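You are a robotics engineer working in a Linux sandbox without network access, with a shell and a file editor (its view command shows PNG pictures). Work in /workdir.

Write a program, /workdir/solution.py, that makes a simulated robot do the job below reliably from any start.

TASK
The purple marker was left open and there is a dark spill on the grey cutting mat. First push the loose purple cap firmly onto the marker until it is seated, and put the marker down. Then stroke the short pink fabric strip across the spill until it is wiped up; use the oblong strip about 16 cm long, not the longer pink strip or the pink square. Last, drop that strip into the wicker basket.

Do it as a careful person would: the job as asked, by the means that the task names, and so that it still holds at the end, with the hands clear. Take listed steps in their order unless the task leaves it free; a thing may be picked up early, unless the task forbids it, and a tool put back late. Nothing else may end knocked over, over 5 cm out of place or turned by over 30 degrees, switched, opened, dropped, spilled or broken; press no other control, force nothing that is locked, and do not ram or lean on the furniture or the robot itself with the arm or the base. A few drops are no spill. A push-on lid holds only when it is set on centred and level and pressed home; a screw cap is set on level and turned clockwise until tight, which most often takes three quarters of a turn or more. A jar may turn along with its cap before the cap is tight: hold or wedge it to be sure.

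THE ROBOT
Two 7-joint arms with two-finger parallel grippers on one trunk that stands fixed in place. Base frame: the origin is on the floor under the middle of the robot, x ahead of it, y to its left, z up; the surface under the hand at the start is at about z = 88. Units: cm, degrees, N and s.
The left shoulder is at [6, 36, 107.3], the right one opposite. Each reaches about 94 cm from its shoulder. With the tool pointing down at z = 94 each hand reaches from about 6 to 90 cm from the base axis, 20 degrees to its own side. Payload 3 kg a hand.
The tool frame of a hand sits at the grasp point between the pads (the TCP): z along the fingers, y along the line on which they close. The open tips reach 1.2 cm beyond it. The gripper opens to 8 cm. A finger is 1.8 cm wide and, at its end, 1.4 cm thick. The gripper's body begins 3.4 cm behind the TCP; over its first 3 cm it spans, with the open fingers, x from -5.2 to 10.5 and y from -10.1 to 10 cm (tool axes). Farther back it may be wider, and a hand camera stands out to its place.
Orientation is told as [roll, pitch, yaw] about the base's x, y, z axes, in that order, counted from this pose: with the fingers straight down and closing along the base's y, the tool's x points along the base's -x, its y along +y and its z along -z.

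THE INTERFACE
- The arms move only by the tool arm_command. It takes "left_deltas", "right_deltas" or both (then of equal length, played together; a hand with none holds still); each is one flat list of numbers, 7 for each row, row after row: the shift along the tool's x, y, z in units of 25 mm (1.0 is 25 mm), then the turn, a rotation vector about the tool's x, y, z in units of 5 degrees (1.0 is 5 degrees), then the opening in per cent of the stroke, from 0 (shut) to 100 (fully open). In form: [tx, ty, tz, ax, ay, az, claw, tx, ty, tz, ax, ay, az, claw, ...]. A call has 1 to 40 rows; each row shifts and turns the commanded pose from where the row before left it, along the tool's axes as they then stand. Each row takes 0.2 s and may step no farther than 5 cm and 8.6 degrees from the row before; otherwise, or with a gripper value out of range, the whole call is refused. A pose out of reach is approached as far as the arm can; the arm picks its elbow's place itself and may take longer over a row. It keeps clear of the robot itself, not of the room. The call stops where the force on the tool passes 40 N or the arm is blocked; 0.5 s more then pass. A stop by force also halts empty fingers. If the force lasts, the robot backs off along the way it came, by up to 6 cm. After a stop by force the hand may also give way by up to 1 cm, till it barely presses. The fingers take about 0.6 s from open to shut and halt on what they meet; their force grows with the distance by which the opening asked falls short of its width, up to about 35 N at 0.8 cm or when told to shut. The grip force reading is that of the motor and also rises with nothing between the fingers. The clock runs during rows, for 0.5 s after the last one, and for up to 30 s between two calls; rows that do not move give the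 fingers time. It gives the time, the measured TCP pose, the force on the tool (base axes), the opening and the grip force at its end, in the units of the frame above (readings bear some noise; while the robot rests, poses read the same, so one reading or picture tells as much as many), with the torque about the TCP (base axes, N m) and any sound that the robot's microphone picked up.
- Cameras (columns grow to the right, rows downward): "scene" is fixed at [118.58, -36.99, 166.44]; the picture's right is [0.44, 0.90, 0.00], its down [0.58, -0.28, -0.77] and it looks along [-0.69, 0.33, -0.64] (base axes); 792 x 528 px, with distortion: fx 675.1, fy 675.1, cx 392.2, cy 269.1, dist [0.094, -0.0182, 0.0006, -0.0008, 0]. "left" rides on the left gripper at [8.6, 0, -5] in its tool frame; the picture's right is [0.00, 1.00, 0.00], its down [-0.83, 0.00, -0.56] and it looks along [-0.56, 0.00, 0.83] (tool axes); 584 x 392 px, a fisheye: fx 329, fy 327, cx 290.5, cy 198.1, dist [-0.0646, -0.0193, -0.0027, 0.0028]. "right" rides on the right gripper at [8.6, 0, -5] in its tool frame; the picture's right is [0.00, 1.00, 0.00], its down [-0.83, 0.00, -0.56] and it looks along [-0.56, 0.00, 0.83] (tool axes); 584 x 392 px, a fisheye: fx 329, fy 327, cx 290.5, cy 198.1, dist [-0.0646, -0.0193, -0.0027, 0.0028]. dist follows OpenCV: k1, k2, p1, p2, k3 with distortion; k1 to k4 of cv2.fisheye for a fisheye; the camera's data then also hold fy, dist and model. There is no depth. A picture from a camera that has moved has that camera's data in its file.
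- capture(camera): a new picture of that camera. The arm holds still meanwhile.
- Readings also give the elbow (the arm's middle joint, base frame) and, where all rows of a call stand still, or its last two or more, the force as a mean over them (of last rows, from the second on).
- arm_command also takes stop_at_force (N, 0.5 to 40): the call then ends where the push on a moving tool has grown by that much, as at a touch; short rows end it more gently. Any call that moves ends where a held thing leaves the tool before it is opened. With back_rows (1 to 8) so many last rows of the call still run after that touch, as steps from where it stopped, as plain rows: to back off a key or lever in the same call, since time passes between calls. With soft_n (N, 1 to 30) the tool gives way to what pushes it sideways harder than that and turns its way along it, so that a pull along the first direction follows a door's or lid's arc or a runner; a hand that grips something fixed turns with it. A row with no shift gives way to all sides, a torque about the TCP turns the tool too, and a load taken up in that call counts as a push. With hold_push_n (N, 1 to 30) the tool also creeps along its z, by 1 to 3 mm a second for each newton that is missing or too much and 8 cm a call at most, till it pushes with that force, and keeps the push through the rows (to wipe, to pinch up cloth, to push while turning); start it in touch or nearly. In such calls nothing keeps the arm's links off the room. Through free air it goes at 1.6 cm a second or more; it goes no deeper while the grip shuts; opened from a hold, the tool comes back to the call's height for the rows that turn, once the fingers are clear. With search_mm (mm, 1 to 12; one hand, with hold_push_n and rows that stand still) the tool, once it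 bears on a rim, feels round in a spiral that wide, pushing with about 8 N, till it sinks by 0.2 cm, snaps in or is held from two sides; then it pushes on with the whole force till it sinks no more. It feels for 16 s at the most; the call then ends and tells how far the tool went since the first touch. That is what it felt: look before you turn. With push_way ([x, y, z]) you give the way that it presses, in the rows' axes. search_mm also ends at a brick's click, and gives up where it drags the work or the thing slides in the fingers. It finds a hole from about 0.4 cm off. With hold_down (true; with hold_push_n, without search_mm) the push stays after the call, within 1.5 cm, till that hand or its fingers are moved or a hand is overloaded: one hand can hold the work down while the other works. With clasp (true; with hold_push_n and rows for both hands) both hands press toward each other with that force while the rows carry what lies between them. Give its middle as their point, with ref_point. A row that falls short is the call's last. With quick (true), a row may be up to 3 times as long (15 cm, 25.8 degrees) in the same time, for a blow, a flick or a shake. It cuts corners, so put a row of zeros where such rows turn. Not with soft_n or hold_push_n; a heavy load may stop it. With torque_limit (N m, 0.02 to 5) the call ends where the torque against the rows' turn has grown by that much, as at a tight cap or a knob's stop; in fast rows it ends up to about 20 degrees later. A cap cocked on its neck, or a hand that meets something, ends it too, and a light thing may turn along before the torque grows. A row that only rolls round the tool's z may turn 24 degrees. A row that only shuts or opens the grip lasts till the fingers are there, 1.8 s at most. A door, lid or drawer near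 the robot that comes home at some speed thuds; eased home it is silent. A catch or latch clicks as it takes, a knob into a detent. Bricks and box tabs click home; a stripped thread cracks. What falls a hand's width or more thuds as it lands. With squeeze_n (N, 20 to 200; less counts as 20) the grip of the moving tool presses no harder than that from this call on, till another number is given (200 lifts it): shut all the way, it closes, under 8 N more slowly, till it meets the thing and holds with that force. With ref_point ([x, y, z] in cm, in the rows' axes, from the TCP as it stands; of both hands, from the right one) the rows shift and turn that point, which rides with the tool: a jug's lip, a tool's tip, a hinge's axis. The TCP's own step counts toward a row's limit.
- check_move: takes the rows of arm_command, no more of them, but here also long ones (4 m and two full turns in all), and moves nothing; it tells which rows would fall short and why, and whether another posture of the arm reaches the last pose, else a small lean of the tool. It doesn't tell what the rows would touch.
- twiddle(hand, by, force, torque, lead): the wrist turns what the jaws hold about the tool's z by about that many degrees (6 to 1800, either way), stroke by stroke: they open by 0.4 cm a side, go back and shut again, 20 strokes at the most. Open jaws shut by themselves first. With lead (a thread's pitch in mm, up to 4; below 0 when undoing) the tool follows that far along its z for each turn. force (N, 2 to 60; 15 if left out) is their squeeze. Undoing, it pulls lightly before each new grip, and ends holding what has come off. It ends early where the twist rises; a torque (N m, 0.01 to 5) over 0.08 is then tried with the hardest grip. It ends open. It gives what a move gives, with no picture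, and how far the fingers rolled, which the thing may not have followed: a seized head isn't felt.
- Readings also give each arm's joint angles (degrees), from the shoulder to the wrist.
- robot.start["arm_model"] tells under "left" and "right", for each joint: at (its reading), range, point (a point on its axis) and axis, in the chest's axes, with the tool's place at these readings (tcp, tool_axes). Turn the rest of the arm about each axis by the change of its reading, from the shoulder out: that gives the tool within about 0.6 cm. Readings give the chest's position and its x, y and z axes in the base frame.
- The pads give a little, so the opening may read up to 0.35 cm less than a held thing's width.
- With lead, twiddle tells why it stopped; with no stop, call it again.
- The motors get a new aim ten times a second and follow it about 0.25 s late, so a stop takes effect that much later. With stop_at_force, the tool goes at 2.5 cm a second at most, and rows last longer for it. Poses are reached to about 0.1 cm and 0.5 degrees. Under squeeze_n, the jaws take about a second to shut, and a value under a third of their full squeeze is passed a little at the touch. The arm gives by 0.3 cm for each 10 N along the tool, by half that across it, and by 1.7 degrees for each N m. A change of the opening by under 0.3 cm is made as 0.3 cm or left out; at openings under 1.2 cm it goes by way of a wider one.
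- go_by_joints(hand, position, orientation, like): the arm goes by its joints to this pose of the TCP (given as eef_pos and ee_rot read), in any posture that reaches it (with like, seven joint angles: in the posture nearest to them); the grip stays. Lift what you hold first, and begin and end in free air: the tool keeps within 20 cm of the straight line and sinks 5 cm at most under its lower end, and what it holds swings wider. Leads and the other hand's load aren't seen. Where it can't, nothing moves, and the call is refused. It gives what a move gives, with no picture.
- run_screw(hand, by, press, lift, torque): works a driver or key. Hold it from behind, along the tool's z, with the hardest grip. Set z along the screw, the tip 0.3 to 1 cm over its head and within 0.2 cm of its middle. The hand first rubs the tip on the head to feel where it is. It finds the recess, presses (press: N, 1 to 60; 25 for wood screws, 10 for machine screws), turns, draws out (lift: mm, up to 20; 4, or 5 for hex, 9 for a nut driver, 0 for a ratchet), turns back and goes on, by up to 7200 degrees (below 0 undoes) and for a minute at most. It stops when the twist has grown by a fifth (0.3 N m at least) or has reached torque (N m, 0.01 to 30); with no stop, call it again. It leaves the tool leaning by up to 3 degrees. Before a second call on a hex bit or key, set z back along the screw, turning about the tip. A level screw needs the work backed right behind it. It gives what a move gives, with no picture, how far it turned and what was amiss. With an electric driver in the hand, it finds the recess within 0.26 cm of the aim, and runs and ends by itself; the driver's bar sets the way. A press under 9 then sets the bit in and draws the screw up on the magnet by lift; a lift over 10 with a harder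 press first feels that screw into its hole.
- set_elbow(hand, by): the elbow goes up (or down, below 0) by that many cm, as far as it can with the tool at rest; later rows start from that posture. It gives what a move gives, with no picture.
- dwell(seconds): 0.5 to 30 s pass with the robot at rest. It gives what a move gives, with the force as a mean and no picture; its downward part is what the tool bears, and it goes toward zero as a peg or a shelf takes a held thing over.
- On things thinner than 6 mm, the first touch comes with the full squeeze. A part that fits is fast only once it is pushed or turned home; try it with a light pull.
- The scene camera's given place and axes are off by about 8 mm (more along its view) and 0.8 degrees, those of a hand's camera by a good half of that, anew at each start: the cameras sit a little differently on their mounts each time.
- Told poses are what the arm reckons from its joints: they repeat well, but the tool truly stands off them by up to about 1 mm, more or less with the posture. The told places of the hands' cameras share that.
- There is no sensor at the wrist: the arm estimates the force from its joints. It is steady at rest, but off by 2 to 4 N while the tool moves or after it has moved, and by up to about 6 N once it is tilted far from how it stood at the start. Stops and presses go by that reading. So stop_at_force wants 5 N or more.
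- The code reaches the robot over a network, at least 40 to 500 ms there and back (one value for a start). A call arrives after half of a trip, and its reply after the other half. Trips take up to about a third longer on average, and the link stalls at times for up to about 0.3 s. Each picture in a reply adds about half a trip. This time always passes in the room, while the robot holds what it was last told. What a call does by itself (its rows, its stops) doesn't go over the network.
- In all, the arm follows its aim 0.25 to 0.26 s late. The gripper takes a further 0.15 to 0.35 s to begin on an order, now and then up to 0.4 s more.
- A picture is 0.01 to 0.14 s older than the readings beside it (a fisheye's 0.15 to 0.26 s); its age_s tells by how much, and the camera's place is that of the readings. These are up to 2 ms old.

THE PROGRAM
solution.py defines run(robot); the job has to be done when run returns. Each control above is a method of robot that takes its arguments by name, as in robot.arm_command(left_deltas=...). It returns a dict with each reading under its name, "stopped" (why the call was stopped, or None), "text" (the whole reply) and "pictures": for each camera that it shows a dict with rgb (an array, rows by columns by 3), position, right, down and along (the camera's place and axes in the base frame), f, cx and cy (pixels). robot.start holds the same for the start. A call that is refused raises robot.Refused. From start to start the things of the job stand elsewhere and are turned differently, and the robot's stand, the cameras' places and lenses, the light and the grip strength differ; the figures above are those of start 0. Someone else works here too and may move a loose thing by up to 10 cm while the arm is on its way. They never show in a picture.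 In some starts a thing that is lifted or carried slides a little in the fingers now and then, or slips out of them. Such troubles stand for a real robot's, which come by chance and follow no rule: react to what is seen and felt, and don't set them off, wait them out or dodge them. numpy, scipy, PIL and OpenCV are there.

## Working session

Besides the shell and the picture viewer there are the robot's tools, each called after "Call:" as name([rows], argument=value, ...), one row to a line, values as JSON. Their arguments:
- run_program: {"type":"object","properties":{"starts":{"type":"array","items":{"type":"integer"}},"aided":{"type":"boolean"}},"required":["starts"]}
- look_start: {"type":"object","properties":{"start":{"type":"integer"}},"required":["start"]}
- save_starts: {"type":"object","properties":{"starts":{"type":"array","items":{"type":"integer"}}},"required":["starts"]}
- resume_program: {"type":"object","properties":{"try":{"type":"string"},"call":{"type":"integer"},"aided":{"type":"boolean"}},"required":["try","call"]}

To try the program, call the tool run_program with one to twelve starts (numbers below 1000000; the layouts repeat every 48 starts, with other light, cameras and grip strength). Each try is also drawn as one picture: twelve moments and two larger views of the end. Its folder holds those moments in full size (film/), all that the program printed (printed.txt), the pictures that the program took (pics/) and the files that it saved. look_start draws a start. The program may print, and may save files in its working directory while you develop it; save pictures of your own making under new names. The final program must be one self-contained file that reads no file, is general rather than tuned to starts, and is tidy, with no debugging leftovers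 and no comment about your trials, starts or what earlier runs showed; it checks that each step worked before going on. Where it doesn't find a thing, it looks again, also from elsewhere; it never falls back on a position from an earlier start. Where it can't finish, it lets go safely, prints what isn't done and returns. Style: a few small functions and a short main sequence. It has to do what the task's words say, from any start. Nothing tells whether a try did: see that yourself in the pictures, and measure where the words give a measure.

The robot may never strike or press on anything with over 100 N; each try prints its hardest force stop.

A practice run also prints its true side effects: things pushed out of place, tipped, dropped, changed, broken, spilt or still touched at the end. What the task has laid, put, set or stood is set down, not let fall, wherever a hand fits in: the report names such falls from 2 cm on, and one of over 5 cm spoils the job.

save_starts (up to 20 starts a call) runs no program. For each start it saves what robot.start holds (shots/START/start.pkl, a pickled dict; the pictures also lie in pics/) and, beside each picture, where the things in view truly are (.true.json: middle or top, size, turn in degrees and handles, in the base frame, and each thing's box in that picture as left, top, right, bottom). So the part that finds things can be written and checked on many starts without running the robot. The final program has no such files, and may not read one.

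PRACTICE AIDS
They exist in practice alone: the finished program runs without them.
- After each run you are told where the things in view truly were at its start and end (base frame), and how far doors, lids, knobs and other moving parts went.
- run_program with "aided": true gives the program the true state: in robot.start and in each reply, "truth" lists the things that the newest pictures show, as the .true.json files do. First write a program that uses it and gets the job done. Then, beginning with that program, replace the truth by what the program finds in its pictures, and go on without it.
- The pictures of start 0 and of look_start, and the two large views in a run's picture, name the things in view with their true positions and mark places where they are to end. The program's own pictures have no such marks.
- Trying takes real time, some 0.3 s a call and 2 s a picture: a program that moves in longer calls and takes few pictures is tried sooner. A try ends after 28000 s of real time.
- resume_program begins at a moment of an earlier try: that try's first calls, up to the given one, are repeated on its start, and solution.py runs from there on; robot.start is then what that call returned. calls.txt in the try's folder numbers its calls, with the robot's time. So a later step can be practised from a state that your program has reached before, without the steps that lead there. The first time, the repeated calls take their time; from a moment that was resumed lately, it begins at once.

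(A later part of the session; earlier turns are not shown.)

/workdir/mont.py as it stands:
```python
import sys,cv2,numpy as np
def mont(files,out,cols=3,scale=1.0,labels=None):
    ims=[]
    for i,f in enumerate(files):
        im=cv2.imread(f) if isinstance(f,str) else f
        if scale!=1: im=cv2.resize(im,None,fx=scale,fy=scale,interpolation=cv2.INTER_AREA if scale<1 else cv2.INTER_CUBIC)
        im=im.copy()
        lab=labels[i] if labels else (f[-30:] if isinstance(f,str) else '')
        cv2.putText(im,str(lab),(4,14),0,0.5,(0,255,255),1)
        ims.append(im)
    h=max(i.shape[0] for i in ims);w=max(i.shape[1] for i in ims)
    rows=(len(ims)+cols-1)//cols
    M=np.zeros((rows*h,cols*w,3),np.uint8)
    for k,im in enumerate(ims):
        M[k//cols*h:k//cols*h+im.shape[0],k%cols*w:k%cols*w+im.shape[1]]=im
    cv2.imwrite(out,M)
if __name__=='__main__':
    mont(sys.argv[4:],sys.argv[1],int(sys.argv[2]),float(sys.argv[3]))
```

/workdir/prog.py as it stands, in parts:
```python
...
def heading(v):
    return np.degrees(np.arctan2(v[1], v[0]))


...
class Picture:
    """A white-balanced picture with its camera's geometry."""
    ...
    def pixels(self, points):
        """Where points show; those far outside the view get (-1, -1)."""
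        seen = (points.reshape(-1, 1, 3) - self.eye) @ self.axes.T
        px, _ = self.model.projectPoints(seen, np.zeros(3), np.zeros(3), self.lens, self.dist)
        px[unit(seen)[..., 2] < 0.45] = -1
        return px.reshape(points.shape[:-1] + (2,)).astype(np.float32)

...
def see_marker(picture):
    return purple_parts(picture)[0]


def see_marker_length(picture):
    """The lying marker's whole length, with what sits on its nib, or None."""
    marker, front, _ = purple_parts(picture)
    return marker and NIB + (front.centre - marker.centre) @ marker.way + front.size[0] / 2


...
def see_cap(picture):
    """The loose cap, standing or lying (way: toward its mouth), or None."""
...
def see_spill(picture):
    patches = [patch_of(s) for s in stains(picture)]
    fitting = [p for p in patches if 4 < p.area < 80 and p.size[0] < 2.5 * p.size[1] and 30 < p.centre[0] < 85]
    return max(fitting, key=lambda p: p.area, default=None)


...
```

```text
truly, at the start (base frame, cm): purple fabric marker middle [41.7, 8.2, 88.5], turned -91.0 degrees; short pink fabric strip middle [78.9, 10.5, 88.3], its own corners [[76.5, 18.7, 88.3], [74.9, 2.8, 88.3], [81.2, 2.2, 88.3], [82.8, 18.2, 88.3]], 100% lying open; wicker basket middle [48.7, -43.8, 93.5], turned -128.0 degrees; thread tension dial middle [71.6, -34.8, 112.3], turned to 90.0 degrees (shut 0.0, open 180.0); thread take-up lever middle [72.7, -38.5, 114.1], slid to 0.0 (shut -0.1, open 4.0); start and stop key middle [72.2, -34.2, 105.5], slid to -0.0 (shut 0.0, open 0.3); backstitch key middle [72.2, -36.6, 105.5], slid to -0.0 (shut 0.0, open 0.3); purple marker cap middle [37.5, 18.3, 89.8], turned -91.0 degrees; blue star square middle [55.9, -16.0, 88.0], its own corners [[49.8, -10.7, 88.0], [50.6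, -22.0, 88.0], [62.0, -21.4, 88.0], [61.2, -10.0, 88.0]], 100% lying open; needle bar middle [76.3, -35.9, 102.9], slid to 0.0 (shut 0.0, open 3.0); bobbin cover middle [69.7, -35.7, 95.5], slid to 0.0 (shut 0.0, open 3.4); pink flower square middle [55.2, -30.0, 88.0], its own corners [[50.3, -23.5, 88.0], [48.7, -34.8, 88.0], [60.0, -36.5, 88.0], [61.6, -25.3, 88.0]], 100% lying open; presser bar middle [78.0, -35.9, 102.3], slid to 0.8 (shut 0.0, open 0.8); sewing speed slider middle [71.3, -51.2, 112.6], slid to 0.0 (shut 0.0, open 4.4); bobbin middle [71.7, -35.8, 94.7], turned -91.0 degrees; bobbin middle [68.3, -21.7, 88.6], turned -91.0 degrees
truly, at the end (base frame, cm): purple fabric marker middle [39.5, 8.3, 88.6], turned 88.0 degrees; short pink fabric strip middle [49.5, -42.2, 89.3], its own corners [[45.6, -42.4, 88.9], [45.1, -44.5, 88.8], [50.8, -46.6, 88.8], [50.1, -40.7, 88.9]], 46% lying open; wicker basket middle [48.7, -43.8, 93.5], turned -128.0 degrees; backstitch key middle [72.2, -36.6, 105.5], slid to -0.0 (shut 0.0, open 0.3); start and stop key middle [72.2, -34.2, 105.5], slid to -0.0 (shut 0.0, open 0.3); green dotted scrap middle [51.8, -39.9, 88.9], its own corners [[50.3, -35.8, 88.9], [48.5, -42.6, 88.8], [53.3, -44.0, 88.9], [55.1, -37.2, 88.9]], 100% lying open; red dotted scrap middle [46.3, -48.5, 88.8], its own corners [[49.0, -45.1, 88.8], [42.3, -47.0, 88.8], [43.6, -51.8, 88.8], [50.3, -49.9, 88.8]], 100% lying open; bobbin cover middle [69.7, -35.7, 95.5], slid to 0.0 (shut 0.0, open 3.4); feed dog switch middle [68.0, -46.2, 92.8], slid to 0.0 (shut 0.0, open 2.0); sewing machine middle [77.3, -49.4, 105.7], turned -91.0 degrees; presser bar middle [78.0, -35.9, 102.3], slid to 0.8 (shut 0.0, open 0.8); bobbin middle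 [71.7, -35.8, 94.7], turned -91.0 degrees; pink flower square middle [55.2, -30.0, 88.0], its own corners [[50.3, -23.5, 88.0], [48.7, -34.8, 88.0], [60.0, -36.5, 88.0], [61.6, -25.3, 88.0]], 100% lying open; presser foot middle [77.5, -35.9, 97.3], slid to -0.0 (shut 0.0, open 0.4); feed dogs middle [76.8, -35.9, 95.5], slid to 0.0 (shut 0.0, open 0.3); blue star square middle [55.9, -16.0, 88.0], its own corners [[49.8, -10.7, 88.0], [50.6, -22.0, 88.0], [62.0, -21.4, 88.0], [61.2, -10.0, 88.0]], 100% lying open
truly, parts that move: thread tension dial turns from 0 (shut) to 180 (open) degrees: 90 at the start, 90 to 90 on the way, 90 at the end; thread take-up lever slides from -1 (shut) to 40 (open) mm: 0 at the start, 0 to 0 on the way, 0 at the end; start and stop key slides from 0 (shut) to 3 (open) mm: -0 at the start, -0 to -0 on the way, -0 at the end; backstitch key slides from 0 (shut) to 3 (open) mm: -0 at the start, -0 to -0 on the way, -0 at the end; needle bar slides from 0 (shut) to 30 (open) mm: 0 at the start, 0 to 0 on the way, 0 at the end; bobbin cover slides from 0 (shut) to 34 (open) mm: 0 at the start, 0 to 0 on the way, 0 at the end; presser bar slides from 0 (shut) to 8 (open) mm: 8 at the start, 8 to 8 on the way, 8 at the end; sewing speed slider slides from 0 (shut) to 44 (open) mm: 0 at the start, 0 to 0 on the way, 0 at the end
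Trying to cap the marker and put it down: it is not between the fingers.
Done.

start 7982: the program ran to its end; ended at 188 s after 88 calls; force stops 0; side effects: none; picture: runs/038_start7982/film.png
truly, at the start (base frame, cm): purple fabric marker middle [40.0, 15.0, 88.5], turned -83.0 degrees; short pink fabric strip middle [76.5, 22.3, 88.3], its own corners [[73.1, 30.1, 88.3], [73.7, 14.1, 88.3], [80.0, 14.4, 88.3], [79.4, 30.5, 88.3]], 100% lying open; wicker basket middle [47.7, -26.3, 93.5], turned 0.0 degrees; thread tension dial middle [75.5, -23.5, 112.3], turned to 90.0 degrees (shut 0.0, open 180.0); start and stop key middle [76.0, -22.9, 105.5], slid to -0.0 (shut 0.0, open 0.3); blue star square middle [57.4, -7.1, 88.0], its own corners [[50.7, -2.6, 88.0], [53.0, -13.8, 88.0], [64.1, -11.6, 88.0], [61.8, -0.4, 88.0]], 100% lying open; backstitch key middle [76.3, -25.3, 105.5], slid to -0.0 (shut 0.0, open 0.3); red dotted scrap middle [52.8, -25.3, 88.9], its own corners [[48.4, -25.3, 88.9], [54.2, -29.3, 88.9], [57.1, -25.3, 88.9], [51.4, -21.3, 88.9]], 100% lying open; pink flower square middle [58.6, -21.1, 88.0], its own corners [[52.9, -15.3, 88.0], [52.9, -26.7, 88.0], [64.2, -26.9, 88.0], [64.3, -15.5, 88.0]], 100% lying open; green dotted scrap middle [42.7, -26.2, 88.8], its own corners [[40.5, -30.0, 88.8], [46.9, -27.0, 88.9], [44.9, -22.4, 88.8], [38.5, -25.4, 88.8]], 100% lying open; purple marker cap middle [34.4, 24.4, 89.8], turned -83.0 degrees; needle bar middle [80.3, -24.0, 102.9], slid to 0.0 (shut 0.0, open 3.0); bobbin cover middle [73.8, -24.8, 95.5], slid to 0.0 (shut 0.0, open 3.4); bobbin middle [70.4, -11.1, 88.6], turned -83.0 degrees; presser bar middle [82.0, -23.8, 102.3], slid to 0.8 (shut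 0.0, open 0.8); blue and cream quilt unit middle [66.6, 66.1, 88.3], its own corners [[52.5, 70.0, 88.3], [53.9, 59.1, 88.3], [80.3, 62.3, 88.3], [79.0, 73.1, 88.3]], 100% lying open
truly, at the end (base frame, cm): purple fabric marker middle [37.9, 14.7, 88.6], turned -84.0 degrees; short pink fabric strip middle [46.7, -26.1, 89.4], its own corners [[46.7, -21.1, 88.9], [43.0, -23.4, 90.0], [43.4, -25.0, 88.9], [51.4, -25.4, 88.9]], 42% lying open; wicker basket middle [47.7, -26.3, 93.5], turned 0.0 degrees; thread tension dial middle [75.5, -23.5, 112.3], turned to 90.0 degrees (shut 0.0, open 180.0); red dotted scrap middle [52.8, -25.3, 88.9], its own corners [[48.5, -25.3, 88.9], [54.2, -29.3, 88.9], [57.2, -25.3, 88.9], [51.4, -21.3, 88.9]], 100% lying open; green dotted scrap middle [42.7, -26.1, 88.8], its own corners [[40.5, -29.9, 88.8], [46.8, -26.9, 88.8], [44.8, -22.4, 88.8], [38.5, -25.4, 88.8]], 100% lying open; pink flower square middle [58.6, -21.1, 88.0], its own corners [[52.9, -15.3, 88.0], [52.9, -26.7, 88.0], [64.2, -26.9, 88.0], [64.3, -15.5, 88.0]], 100% lying open; bobbin cover middle [73.8, -24.8, 95.5], slid to 0.0 (shut 0.0, open 3.4); bobbin middle [75.8, -24.5, 94.7], turned -83.0 degrees; blue star square middle [57.4, -7.1, 88.0], its own corners [[50.7, -2.6, 88.0], [53.0, -13.8, 88.0], [64.1, -11.6, 88.0], [61.8, -0.4, 88.0]], 100% lying open; feed dog switch middle [73.5, -35.4, 92.8], slid to 0.0 (shut 0.0, open 2.0); presser foot middle [81.5, -23.8, 97.3], slid to -0.0 (shut 0.0, open 0.4); blue and cream quilt unit middle [66.6, 66.1, 88.3], its own corners [[52.5, 70.0, 88.3], [53.9, 59.1, 88.3], [80.3, 62.3, 88.3], [79.0, 73.1, 88.3]], 100% lying open; bobbin middle [70.4, -11.1, 88.6], turned -83.0 degrees; sewing machine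 middle [83.1, -37.2, 105.7], turned -83.0 degrees; clear quilting ruler middle [63.1, 72.3, 88.5], turned -83.0 degrees
truly, parts that move: thread tension dial turns from 0 (shut) to 180 (open) degrees: 90 at the start, 90 to 90 on the way, 90 at the end; start and stop key slides from 0 (shut) to 3 (open) mm: -0 at the start, -0 to -0 on the way, -0 at the end; backstitch key slides from 0 (shut) to 3 (open) mm: -0 at the start, -0 to -0 on the way, -0 at the end; needle bar slides from 0 (shut) to 30 (open) mm: 0 at the start, 0 to 0 on the way, 0 at the end; bobbin cover slides from 0 (shut) to 34 (open) mm: 0 at the start, 0 to 0 on the way, 0 at the end; presser bar slides from 0 (shut) to 8 (open) mm: 8 at the start, 8 to 8 on the way, 8 at the end; sewing speed slider slides from 0 (shut) to 44 (open) mm: 0 at the start, 0 to 0 on the way, 0 at the end; stitch length dial turns from 0 (shut) to 180 (open) degrees: 60 at the start, 60 to 60 on the way, 60 at the end
Done.

start 8091: the program ran to its end; ended at 230 s after 114 calls; force stops 0; side effects: none; picture: runs/038_start8091/film.png
truly, at the start (base frame, cm): purple fabric marker middle [41.3, 1.0, 88.5], turned -95.0 degrees; short pink fabric strip middle [78.5, 0.9, 88.3], its own corners [[76.7, 9.2, 88.3], [74.1, -6.5, 88.3], [80.3, -7.5, 88.3], [83.0, 8.3, 88.3]], 100% lying open; wicker basket middle [34.6, -27.6, 93.5], turned -31.0 degrees; thread tension dial middle [68.3, -43.8, 112.3], turned to 90.0 degrees (shut 0.0, open 180.0); thread take-up lever middle [69.2, -47.6, 114.1], slid to 0.0 (shut -0.1, open 4.0); start and stop key middle [69.0, -43.3, 105.5], slid to -0.0 (shut 0.0, open 0.3); backstitch key middle [68.8, -45.6, 105.5], slid to -0.0 (shut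 0.0, open 0.3); needle bar middle [73.0, -45.3, 102.9], slid to 0.0 (shut 0.0, open 3.0); blue star square middle [53.9, -24.1, 88.0], its own corners [[48.1, -18.4, 88.0], [48.2, -29.7, 88.0], [59.5, -29.8, 88.0], [59.5, -18.4, 88.0]], 100% lying open; red dotted scrap middle [39.3, -29.5, 88.9], its own corners [[35.6, -27.2, 88.8], [38.4, -33.6, 88.9], [43.0, -31.7, 88.9], [40.2, -25.3, 88.9]], 100% lying open; presser bar middle [74.7, -45.3, 102.3], slid to 0.8 (shut 0.0, open 0.8); bobbin cover middle [66.4, -44.6, 95.5], slid to 0.0 (shut 0.0, open 3.4); sewing speed slider middle [67.0, -60.1, 112.6], slid to 0.0 (shut 0.0, open 4.4); blue and cream quilt unit middle [77.6, 45.8, 88.3], its own corners [[64.5, 52.4, 88.3], [63.7, 41.5, 88.3], [90.2, 39.3, 88.3], [91.0, 50.2, 88.3]], 100% lying open; pink flower square middle [52.2, -38.0, 88.0], its own corners [[47.8, -31.2, 88.0], [45.5, -42.4, 88.0], [56.6, -44.7, 88.0], [58.9, -33.6, 88.0]], 100% lying open; purple marker cap middle [37.7, 11.4, 89.8], turned -95.0 degrees
truly, at the end (base frame, cm): purple fabric marker middle [39.1, 1.4, 88.6], turned -94.0 degrees; short pink fabric strip middle [34.5, -28.4, 89.5], its own corners [[29.6, -27.0, 89.2], [30.5, -31.0, 88.8], [34.7, -34.2, 88.8], [34.1, -23.2, 89.0]], 59% lying open; wicker basket middle [34.6, -27.6, 93.5], turned -31.0 degrees; red dotted scrap middle [39.3, -29.5, 88.9], its own corners [[35.6, -27.2, 88.8], [38.4, -33.6, 88.9], [43.0, -31.7, 88.9], [40.2, -25.3, 88.9]], 100% lying open; green dotted scrap middle [30.3, -25.0, 88.8], its own corners [[26.5, -27.1, 88.8], [33.5, -27.8, 88.8], [34.1, -22.8, 88.8], [27.1, -22.2, 88.8]], 100% lying open; thread tension dial middle [68.3, -43.8, 112.3], turned to 90.0 degrees (shut 0.0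, open 180.0); blue star square middle [53.9, -24.1, 88.0], its own corners [[48.1, -18.4, 88.0], [48.2, -29.7, 88.0], [59.5, -29.8, 88.0], [59.5, -18.4, 88.0]], 100% lying open; pink flower square middle [52.2, -38.0, 88.0], its own corners [[47.8, -31.2, 88.0], [45.5, -42.4, 88.0], [56.6, -44.7, 88.0], [58.9, -33.6, 88.0]], 100% lying open; thread take-up lever middle [69.2, -47.6, 114.1], slid to 0.0 (shut -0.1, open 4.0); start and stop key middle [69.0, -43.3, 105.5], slid to -0.0 (shut 0.0, open 0.3); backstitch key middle [68.8, -45.6, 105.5], slid to -0.0 (shut 0.0, open 0.3); bobbin cover middle [66.4, -44.6, 95.5], slid to 0.0 (shut 0.0, open 3.4); purple marker cap middle [44.7, 0.9, 88.6], turned -93.0 degrees; clear quilting ruler middle [75.4, 52.6, 88.5], turned -95.0 degrees; bobbin middle [65.8, -30.6, 88.6], turned -95.0 degrees
truly, parts that move: thread tension dial turns from 0 (shut) to 180 (open) degrees: 90 at the start, 90 to 90 on the way, 90 at the end; thread take-up lever slides from -1 (shut) to 40 (open) mm: 0 at the start, 0 to 0 on the way, 0 at the end; start and stop key slides from 0 (shut) to 3 (open) mm: -0 at the start, -0 to -0 on the way, -0 at the end; backstitch key slides from 0 (shut) to 3 (open) mm: -0 at the start, -0 to -0 on the way, -0 at the end; needle bar slides from 0 (shut) to 30 (open) mm: 0 at the start, 0 to 0 on the way, 0 at the end; presser bar slides from 0 (shut) to 8 (open) mm: 8 at the start, 8 to 8 on the way, 8 at the end; bobbin cover slides from 0 (shut) to 34 (open) mm: 0 at the start, 0 to 0 on the way, 0 at the end; sewing speed slider slides from 0 (shut) to 44 (open) mm: 0 at the start, 0 to 0 on the way, 0 at the end
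Trying to cap the marker and put it down: a held thing slipped out of the fingers.
Trying to cap the marker and put it down: a held thing slipped out of the fingers.
Done.

start 8200: the program ran to its end; ended at 267 s after 118 calls; force stops 0; side effects: none; picture: runs/038_start8200/film.png
truly, at the start (base frame, cm): purple fabric marker middle [40.6, 8.0, 88.5], turned -93.0 degrees; short pink fabric strip middle [77.8, 8.9, 88.3], its own corners [[75.8, 17.2, 88.3], [73.6, 1.4, 88.3], [79.9, 0.6, 88.3], [82.1, 16.5, 88.3]], 100% lying open; wicker basket middle [40.3, -20.7, 93.5], turned -44.0 degrees; thread tension dial middle [69.0, -36.1, 112.3], turned to 90.0 degrees (shut 0.0, open 180.0); thread take-up lever middle [69.9, -39.8, 114.1], slid to 0.0 (shut -0.1, open 4.0); start and stop key middle [69.6, -35.5, 105.5], slid to -0.0 (shut 0.0, open 0.3); backstitch key middle [69.5, -37.9, 105.5], slid to -0.0 (shut 0.0, open 0.3); blue star square middle [54.0, -16.8, 88.0], its own corners [[48.1, -11.2, 88.0], [48.5, -22.6, 88.0], [59.8, -22.3, 88.0], [59.5, -10.9, 88.0]], 100% lying open; needle bar middle [73.7, -37.4, 102.9], slid to 0.0 (shut 0.0, open 3.0); red dotted scrap middle [44.7, -23.5, 88.9], its own corners [[41.5, -20.5, 88.9], [42.9, -27.4, 88.9], [47.8, -26.5, 88.9], [46.4, -19.6, 88.9]], 100% lying open; presser bar middle [75.4, -37.4, 102.3], slid to 0.8 (shut 0.0, open 0.8); bobbin cover middle [67.1, -37.0, 95.5], slid to 0.0 (shut 0.0, open 3.4); bobbin middle [66.1, -22.9, 88.6], turned -93.0 degrees; pink flower square middle [52.7, -30.7, 88.0], its own corners [[48.1, -24.1, 88.0], [46.1, -35.3, 88.0], [57.3, -37.4, 88.0], [59.3, -26.2, 88.0]], 100% lying open; bobbin middle [69.1, -37.1, 94.7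], turned -93.0 degrees; green dotted scrap middle [36.7, -17.2, 88.8], its own corners [[32.6, -18.5, 88.8], [39.2, -20.7, 88.9], [40.9, -16.0, 88.9], [34.2, -13.8, 88.8]], 100% lying open
truly, at the end (base frame, cm): purple fabric marker middle [37.9, 7.8, 88.6], turned -93.0 degrees; short pink fabric strip middle [41.3, -19.0, 89.5], its own corners [[36.4, -17.6, 90.3], [37.4, -20.9, 88.8], [42.4, -24.5, 89.0], [40.1, -14.3, 88.8]], 53% lying open; wicker basket middle [40.3, -20.7, 93.5], turned -44.0 degrees; red dotted scrap middle [44.7, -23.5, 88.9], its own corners [[41.5, -20.5, 88.9], [43.0, -27.4, 88.9], [47.9, -26.4, 88.9], [46.4, -19.6, 88.9]], 100% lying open; green dotted scrap middle [36.7, -17.2, 88.8], its own corners [[32.6, -18.5, 88.8], [39.2, -20.7, 88.8], [40.9, -16.0, 88.9], [34.3, -13.8, 88.8]], 100% lying open; thread tension dial middle [69.0, -36.1, 112.3], turned to 90.0 degrees (shut 0.0, open 180.0); thread take-up lever middle [69.9, -39.8, 114.1], slid to 0.0 (shut -0.1, open 4.0); blue star square middle [54.0, -16.8, 88.0], its own corners [[48.1, -11.2, 88.0], [48.5, -22.6, 88.0], [59.8, -22.3, 88.0], [59.5, -10.9, 88.0]], 100% lying open; start and stop key middle [69.6, -35.5, 105.5], slid to -0.0 (shut 0.0, open 0.3); pink flower square middle [52.7, -30.7, 88.0], its own corners [[48.1, -24.1, 88.0], [46.1, -35.3, 88.0], [57.3, -37.4, 88.0], [59.3, -26.2, 88.0]], 100% lying open; backstitch key middle [69.5, -37.9, 105.5], slid to -0.0 (shut 0.0, open 0.3); bobbin cover middle [67.1, -37.0, 95.5], slid to 0.0 (shut 0.0, open 3.4); needle bar middle [73.7, -37.4, 102.9], slid to 0.0 (shut 0.0, open 3.0); bobbin middle [66.1, -22.9, 88.6], turned -93.0 degrees; bobbin middle [69.1, -37.1, 94.7], turned -93.0 degrees; purple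 marker cap middle [43.6, 7.5, 88.6], turned 92.0 degrees
truly, parts that move: thread tension dial turns from 0 (shut) to 180 (open) degrees: 90 at the start, 90 to 90 on the way, 90 at the end; thread take-up lever slides from -1 (shut) to 40 (open) mm: 0 at the start, 0 to 0 on the way, 0 at the end; start and stop key slides from 0 (shut) to 3 (open) mm: -0 at the start, -0 to -0 on the way, -0 at the end; backstitch key slides from 0 (shut) to 3 (open) mm: -0 at the start, -0 to -0 on the way, -0 at the end; needle bar slides from 0 (shut) to 30 (open) mm: 0 at the start, 0 to 0 on the way, 0 at the end; presser bar slides from 0 (shut) to 8 (open) mm: 8 at the start, 8 to 8 on the way, 8 at the end; bobbin cover slides from 0 (shut) to 34 (open) mm: 0 at the start, 0 to 0 on the way, 0 at the end; sewing speed slider slides from 0 (shut) to 44 (open) mm: 0 at the start, 0 to 0 on the way, 0 at the end
Trying to cap the marker and put it down: it is not between the fingers.
Trying to cap the marker and put it down: a held thing slipped out of the fingers.
Done.
```

```bash
cd /workdir && ls runs/038_start7001/film runs/038_start7001/pics | head -80; head -30 runs/038_start7001/calls.txt | cut -c1-200; cat mm.py
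```

```text
runs/038_start7001/film:
00_0s.png
01_18s.png
02_29s.png
03_51s.png
04_72s.png
05_84s.png
06_108s.png
07_126s.png
08_151s.png
09_188s.png
10_214s.png
11_243s.png

runs/038_start7001/pics:
000_left.json
000_left.png
000_right.json
000_right.png
000_scene.json
000_scene.png
003_left.json
003_left.png
007_left.json
007_left.png
009_left.json
009_left.png
013_left.json
013_left.png
019_right.json
019_right.png
021_right.json
021_right.png
024_right.json
024_right.png
028_right.json
028_right.png
043_left.json
043_left.png
046_left.json
046_left.png
048_left.json
048_left.png
052_left.json
052_left.png
058_right.json
058_right.png
061_right.json
061_right.png
063_right.json
063_right.png
067_right.json
067_right.png
075_left.json
075_left.png
096_right.json
096_right.png
098_right.json
098_right.png
100_right.json
100_right.png
104_right.json
104_right.png
113_right.json
113_right.png
117_left.json
117_left.png
119_left.json
119_left.png
121_left.json
121_left.png
137_left.json
137_left.png
139_left.json
139_left.png
143_right.json
143_right.png
145_right.json
145_right.png
147_right.json
1 2.3 s arm_command
2 3.5 s arm_command
3 3.6 s capture
4 4.5 s arm_command
5 6.1 s arm_command
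6 6.3 s capture
7 7.6 s arm_command
8 7.7 s capture
9 8.6 s arm_command
10 11.4 s arm_command
11 11.4 s capture
12 12.9 s arm_command
13 13.9 s arm_command
14 17.9 s arm_command
15 19.1 s arm_command
16 19.2 s capture
17 22.9 s arm_command
18 23.0 s capture
19 24.1 s arm_command
20 24.2 s capture
21 25.1 s arm_command
22 28.5 s arm_command
23 28.6 s capture
24 30.1 s arm_command
25 31.2 s arm_command
26 32.0 s arm_command
27 35.2 s arm_command
28 38.0 s arm_command
29 39.5 s arm_command
30 42.5 s arm_command
import cv2,glob,sys
from mont import mont
fs=[]
for a in sys.argv[3:]: fs+=sorted(glob.glob(a))
w=int(sys.argv[2])
ims=[cv2.resize(cv2.imread(f),(w,int(w*0.67)),interpolation=cv2.INTER_AREA) for f in fs]
mont(ims,'v/a.png',int(sys.argv[1]),1,[f[5:].replace('start','').replace('.png','') for f in fs])
```

```bash
cd /workdir && cat > chk.py <<'EOF'
import cv2,glob,sys,json,re,numpy as np
from mont import mont
from prog import *
run=sys.argv[1]
ends,spills,marks,names=[],[],[],[]
def load(f):
    d=json.load(open(f.replace('.png','.json'))); d['rgb']=cv2.imread(f)[...,::-1]
    d.setdefault('f',d.get('fx')); return Picture(d)
for d in sorted(glob.glob(f'runs/{run}_start*')):
    names.append(d.split('start')[1])
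    ends.append(cv2.resize(cv2.imread(sorted(glob.glob(d+'/film/*.png'))[-1])[150:,40:760],(540,284),interpolation=cv2.INTER_AREA))
    pics=sorted(glob.glob(d+'/pics/*.png'))
    lefts=[p for p in pics if 'left' in p]
    sp=see_spill(load(lefts[1])) or see_spill(load(lefts[0]))
    def crop(f,c,half=5,n=200):
        P=load(f); g=np.stack(np.meshgrid(np.linspace(half,-half,n)+c[0],np.linspace(half,-half,n)+c[1],c[2],indexing='ij'),-1)[:,:,0]
        return cv2.remap(cv2.imread(f),P.pixels(g),None,cv2.INTER_CUBIC)
    spills+= [crop(lefts[1],sp.centre), crop(lefts[-2],sp.centre)]
    best=None
    for p in pics:
        if 'right' in p:
            P=load(p); L=see_marker_length(P)
            if L and P.eye[2]<106 and L>13.4: best=(p,L,see_marker(P))
    print(names[-1], best and (best[0][-13:],round(best[1],2)), lefts[-2][-12:])
    marks.append(crop(best[0],best[2].centre+0.6*best[2].way,8.5,260))
mont(ends,'v/a.png',3,1,names)
mont(spills,'v/b.png',8,1,[n+s for n in names for s in (' before',' after')])
mont(marks,'v/c.png',6,1,names)
EOF
python3 chk.py 038
```

```text
7001 ('113_right.png', np.float64(14.26)) 137_left.png
7110 ('054_right.png', np.float64(14.68)) 082_left.png
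7219 ('058_right.png', np.float64(14.66)) 086_left.png
7328 ('059_right.png', np.float64(14.12)) 087_left.png
7437 ('060_right.png', np.float64(13.98)) 088_left.png
7546 ('095_right.png', np.float64(14.21)) 120_left.png
7655 ('058_right.png', np.float64(13.76)) 085_left.png
7764 ('071_right.png', np.float64(14.5)) 097_left.png
7873 ('070_right.png', np.float64(14.09)) 096_left.png
7982 ('060_right.png', np.float64(13.72)) 088_left.png
8091 ('094_right.png', np.float64(14.63)) 119_left.png
8200 ('101_right.png', np.float64(14.55)) 126_left.png
```

View /workdir/v/a.png

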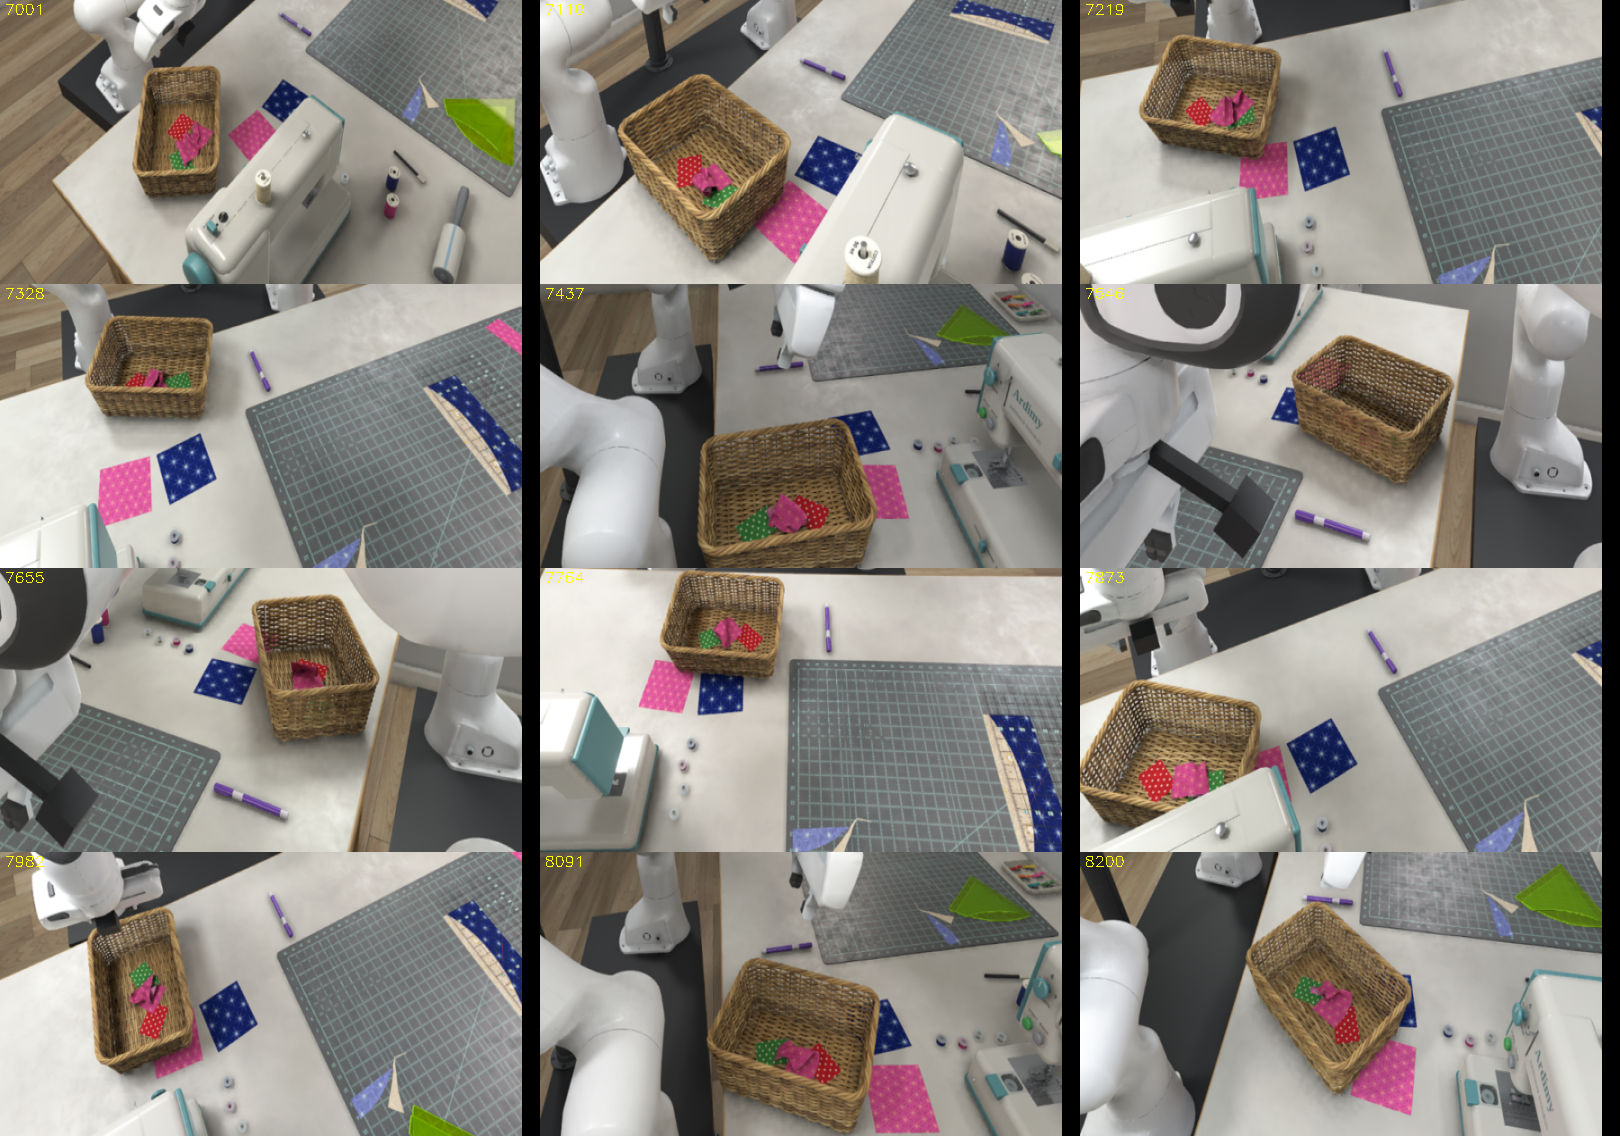

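View /workdir/v/b.png

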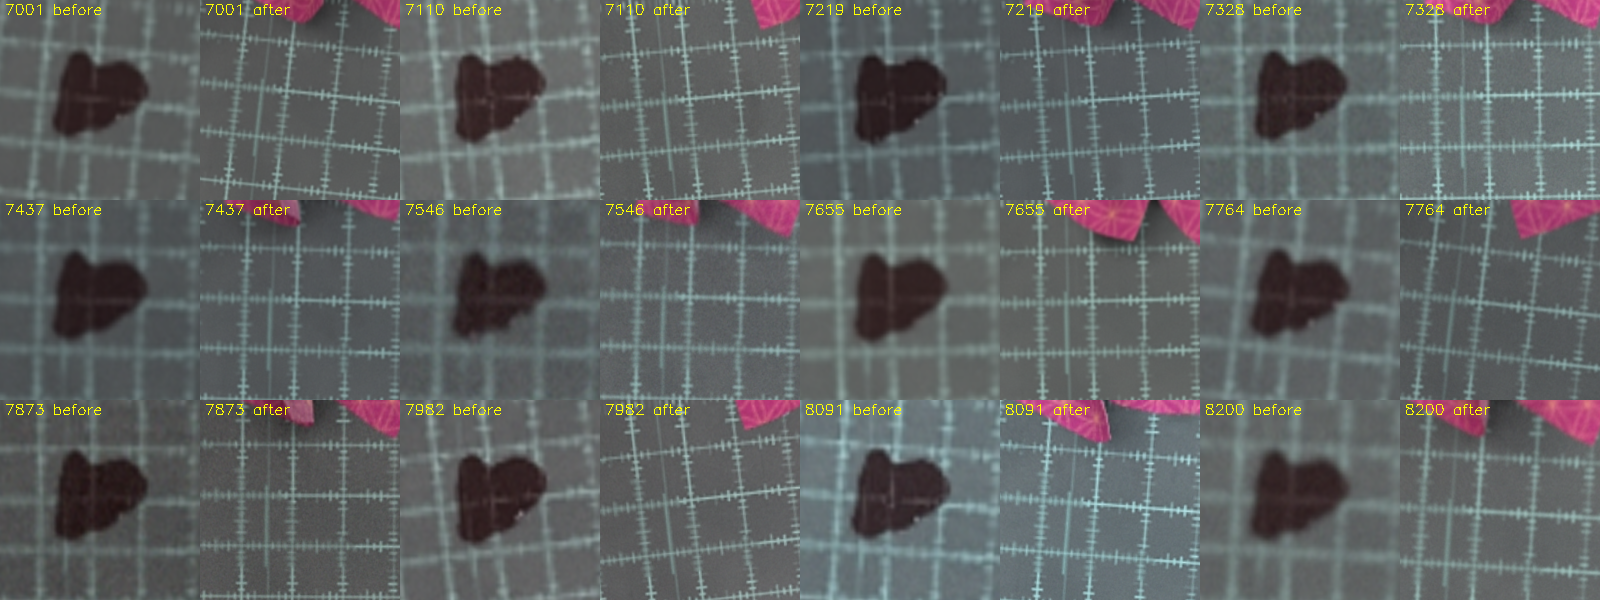

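View /workdir/v/c.png

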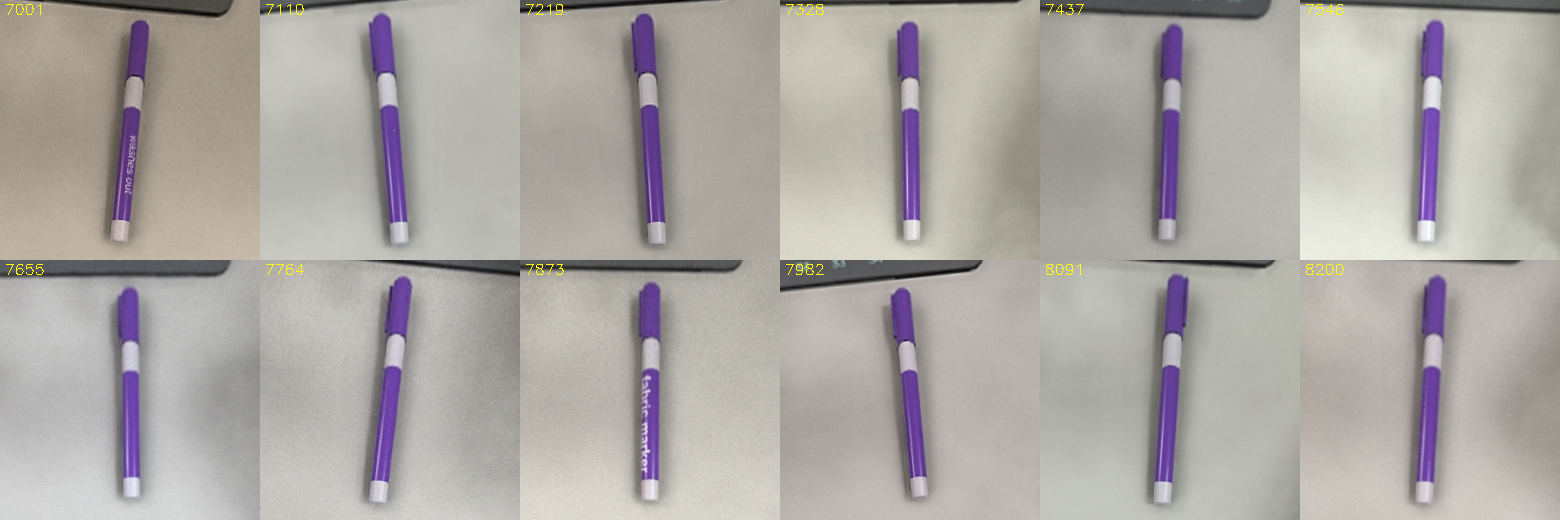

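```bash
cd /workdir && cat > trk.py <<'EOF'
import cv2,glob,sys,json,numpy as np
from prog import *
def load(f):
    d=json.load(open(f.replace('.png','.json'))); d['rgb']=cv2.imread(f)[...,::-1]
    d.setdefault('f',d.get('fx')); return Picture(d)
for r in sys.argv[1:]:
    print('==',r)
    for p in sorted(glob.glob(f'runs/{r}/pics/*.png'))[3:-10]:
        P=load(p); m=see_marker(P); c=see_cap(P)
        print(p[-13:-4].lstrip('/'), 'eye z%.0f'%P.eye[2], 'mk',m and (np.round(m.centre[:2],1).tolist(),round(heading(m.way))), 'cap',c and (np.round(c.centre[:2],1).tolist(),'up' if c.way[2] else 'lying'))
EOF
python3 trk.py 038_start7873 038_start8200; awk '{d=$2-p; p=$2; if(d>7) print $0, d}' runs/038_start8200/calls.txt
```

```text
== 038_start7873
003_left eye z129 mk ([42.0, 8.6], -1) cap ([37.6, 18.6], 'up')
007_left eye z108 mk ([42.4, 8.6], -2) cap ([37.8, 18.6], 'up')
009_left eye z102 mk ([42.4, 8.6], -2) cap ([37.8, 18.7], 'up')
013_left eye z96 mk ([42.6, 8.6], -1) cap ([37.7, 18.6], 'up')
019_right eye z129 mk ([40.5, 10.0], 0) cap None
022_right eye z108 mk ([41.5, 8.3], 0) cap None
024_right eye z102 mk ([41.6, 8.2], -1) cap None
028_right eye z94 mk None cap None
033_right eye z129 mk ([38.7, 13.8], 2) cap None
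035_right eye z108 mk ([39.5, 13.1], 2) cap None
038_right eye z102 mk ([39.7, 13.0], 1) cap None
042_right eye z95 mk ([40.1, 13.0], 2) cap None
051_left eye z110 mk None cap ([57.0, -17.2], 'up')
070_right eye z104 mk ([39.4, 8.3], 0) cap None
== 038_start8200
004_left eye z129 mk ([40.0, 7.6], -3) cap ([36.0, 18.3], 'up')
007_left eye z108 mk ([40.4, 7.4], -4) cap ([36.2, 18.3], 'up')
010_left eye z102 mk ([40.9, 7.0], -4) cap ([36.6, 18.4], 'up')
013_left eye z96 mk None cap None
020_right eye z129 mk ([41.6, 8.0], -3) cap None
023_right eye z108 mk ([41.4, 7.7], -4) cap None
025_right eye z102 mk ([41.5, 7.7], -4) cap None
029_right eye z94 mk ([38.8, 0.5], -11) cap None
034_right eye z129 mk None cap None
036_right eye z108 mk ([38.3, 1.0], -10) cap None
039_right eye z108 mk ([38.1, 0.7], -10) cap None
052_left eye z108 mk ([36.8, 9.1], 24) cap ([46.5, 7.6], 'lying')
054_left eye z110 mk ([36.3, 9.2], 23) cap ([46.3, 7.9], 'lying')
057_left eye z103 mk ([36.0, 9.4], 23) cap ([46.4, 8.1], 'lying')
061_left eye z97 mk None cap None
067_right eye z129 mk ([38.4, 9.5], 24) cap None
070_right eye z108 mk ([38.0, 9.3], 23) cap None
072_right eye z102 mk ([38.3, 9.7], 23) cap None
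076_right eye z94 mk None cap ([34.2, 8.0], 'up')
084_left eye z110 mk None cap ([54.7, -21.1], 'lying')
101_right eye z104 mk ([38.8, 7.6], -3) cap None
88 185.4 s arm_command 7.3
92 201.4 s arm_command 9
93 210.2 s arm_command 8.8
110 251.7 s arm_command 7.4
```

```bash
cd /workdir && python3 trk.py 038_start7001 038_start7546 038_start8091 | grep -v "mk None cap None"
```

```text
== 038_start7001
003_left eye z129 mk ([45.6, 5.2], -6) cap ([42.2, 15.4], 'up')
007_left eye z108 mk ([45.8, 5.6], -7) cap ([42.2, 15.8], 'up')
009_left eye z102 mk ([45.7, 5.8], -7) cap ([42.1, 15.8], 'up')
013_left eye z96 mk ([45.5, 6.1], -7) cap ([41.8, 15.8], 'up')
019_right eye z129 mk ([45.1, 5.9], -7) cap None
021_right eye z108 mk ([45.5, 5.3], -6) cap None
024_right eye z102 mk ([45.6, 5.4], -6) cap None
028_right eye z95 mk None cap ([41.3, 5.9], 'up')
043_left eye z108 mk ([45.6, 5.6], -7) cap ([54.3, 11.6], 'lying')
046_left eye z110 mk ([45.2, 5.6], -5) cap ([54.0, 11.5], 'lying')
048_left eye z104 mk None cap ([53.9, 11.6], 'lying')
052_left eye z97 mk None cap ([53.9, 11.7], 'lying')
058_right eye z129 mk ([45.0, 5.9], -6) cap None
061_right eye z108 mk ([45.2, 5.3], -6) cap None
063_right eye z102 mk ([45.4, 5.3], -6) cap None
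067_right eye z95 mk None cap ([41.1, 5.9], 'up')
075_left eye z110 mk None cap ([57.5, -20.5], 'up')
096_right eye z129 mk ([44.3, 6.4], 0) cap None
098_right eye z108 mk ([44.7, 5.9], 0) cap None
100_right eye z102 mk ([44.8, 5.9], 0) cap None
104_right eye z95 mk ([45.6, 5.9], 0) cap None
113_right eye z104 mk ([43.4, 5.2], -6) cap None
== 038_start7546
003_left eye z129 mk ([43.2, 6.2], -2) cap ([38.8, 16.4], 'up')
007_left eye z108 mk ([43.4, 6.1], -3) cap ([39.1, 16.3], 'up')
009_left eye z101 mk ([43.5, 6.0], -3) cap ([39.0, 16.2], 'up')
013_left eye z96 mk ([43.7, 6.0], -2) cap ([39.1, 16.3], 'up')
019_right eye z129 mk ([43.3, 6.1], -2) cap None
024_left eye z108 mk ([43.4, 6.0], -2) cap None
027_left eye z129 mk ([43.1, 6.1], -2) cap ([42.5, 68.0], 'lying')
029_left eye z110 mk None cap ([42.2, 66.2], 'up')
032_left eye z101 mk None cap ([42.2, 65.9], 'up')
035_left eye z96 mk None cap ([42.3, 65.9], 'up')
042_right eye z129 mk ([43.3, 6.0], -3) cap None
044_right eye z108 mk ([43.4, 5.7], -3) cap None
058_right eye z129 mk ([42.5, 14.6], 26) cap None
060_right eye z108 mk ([42.5, 14.4], 26) cap None
063_right eye z108 mk ([42.4, 14.2], 26) cap ([46.2, 91.5], 'lying')
065_right eye z102 mk ([42.6, 14.3], 25) cap None
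069_right eye z94 mk ([43.2, 14.5], 26) cap None
077_left eye z110 mk None cap ([56.3, -20.5], 'up')
095_right eye z104 mk ([41.2, 9.0], -2) cap None
== 038_start8091
004_left eye z129 mk ([41.0, 1.6], -4) cap ([37.2, 12.1], 'up')
007_left eye z108 mk ([41.1, 1.4], -6) cap ([37.2, 11.8], 'up')
009_left eye z102 mk ([41.2, 1.3], -5) cap ([37.3, 11.8], 'up')
013_left eye z96 mk ([41.5, 1.1], -5) cap ([37.4, 11.8], 'up')
020_right eye z129 mk ([41.3, 1.5], -4) cap None
025_left eye z108 mk ([41.1, 1.3], -6) cap None
028_left eye z129 mk ([41.0, 1.6], -5) cap ([42.5, 60.2], 'lying')
031_left eye z110 mk None cap ([43.4, 58.2], 'lying')
033_left eye z104 mk None cap ([43.3, 58.2], 'lying')
037_left eye z97 mk None cap ([44.4, 58.9], 'up')
043_right eye z129 mk ([41.3, 1.5], -3) cap None
046_right eye z108 mk ([41.3, 0.7], -5) cap None
048_right eye z102 mk ([41.5, 0.7], -4) cap None
076_right eye z129 mk ([38.0, 2.7], 4) cap None
079_right eye z108 mk ([38.0, 2.0], 2) cap None
081_right eye z102 mk ([38.3, 2.0], 2) cap None
085_right eye z95 mk ([39.3, 2.0], 2) cap None
094_right eye z104 mk ([39.3, 1.0], -4) cap None
```

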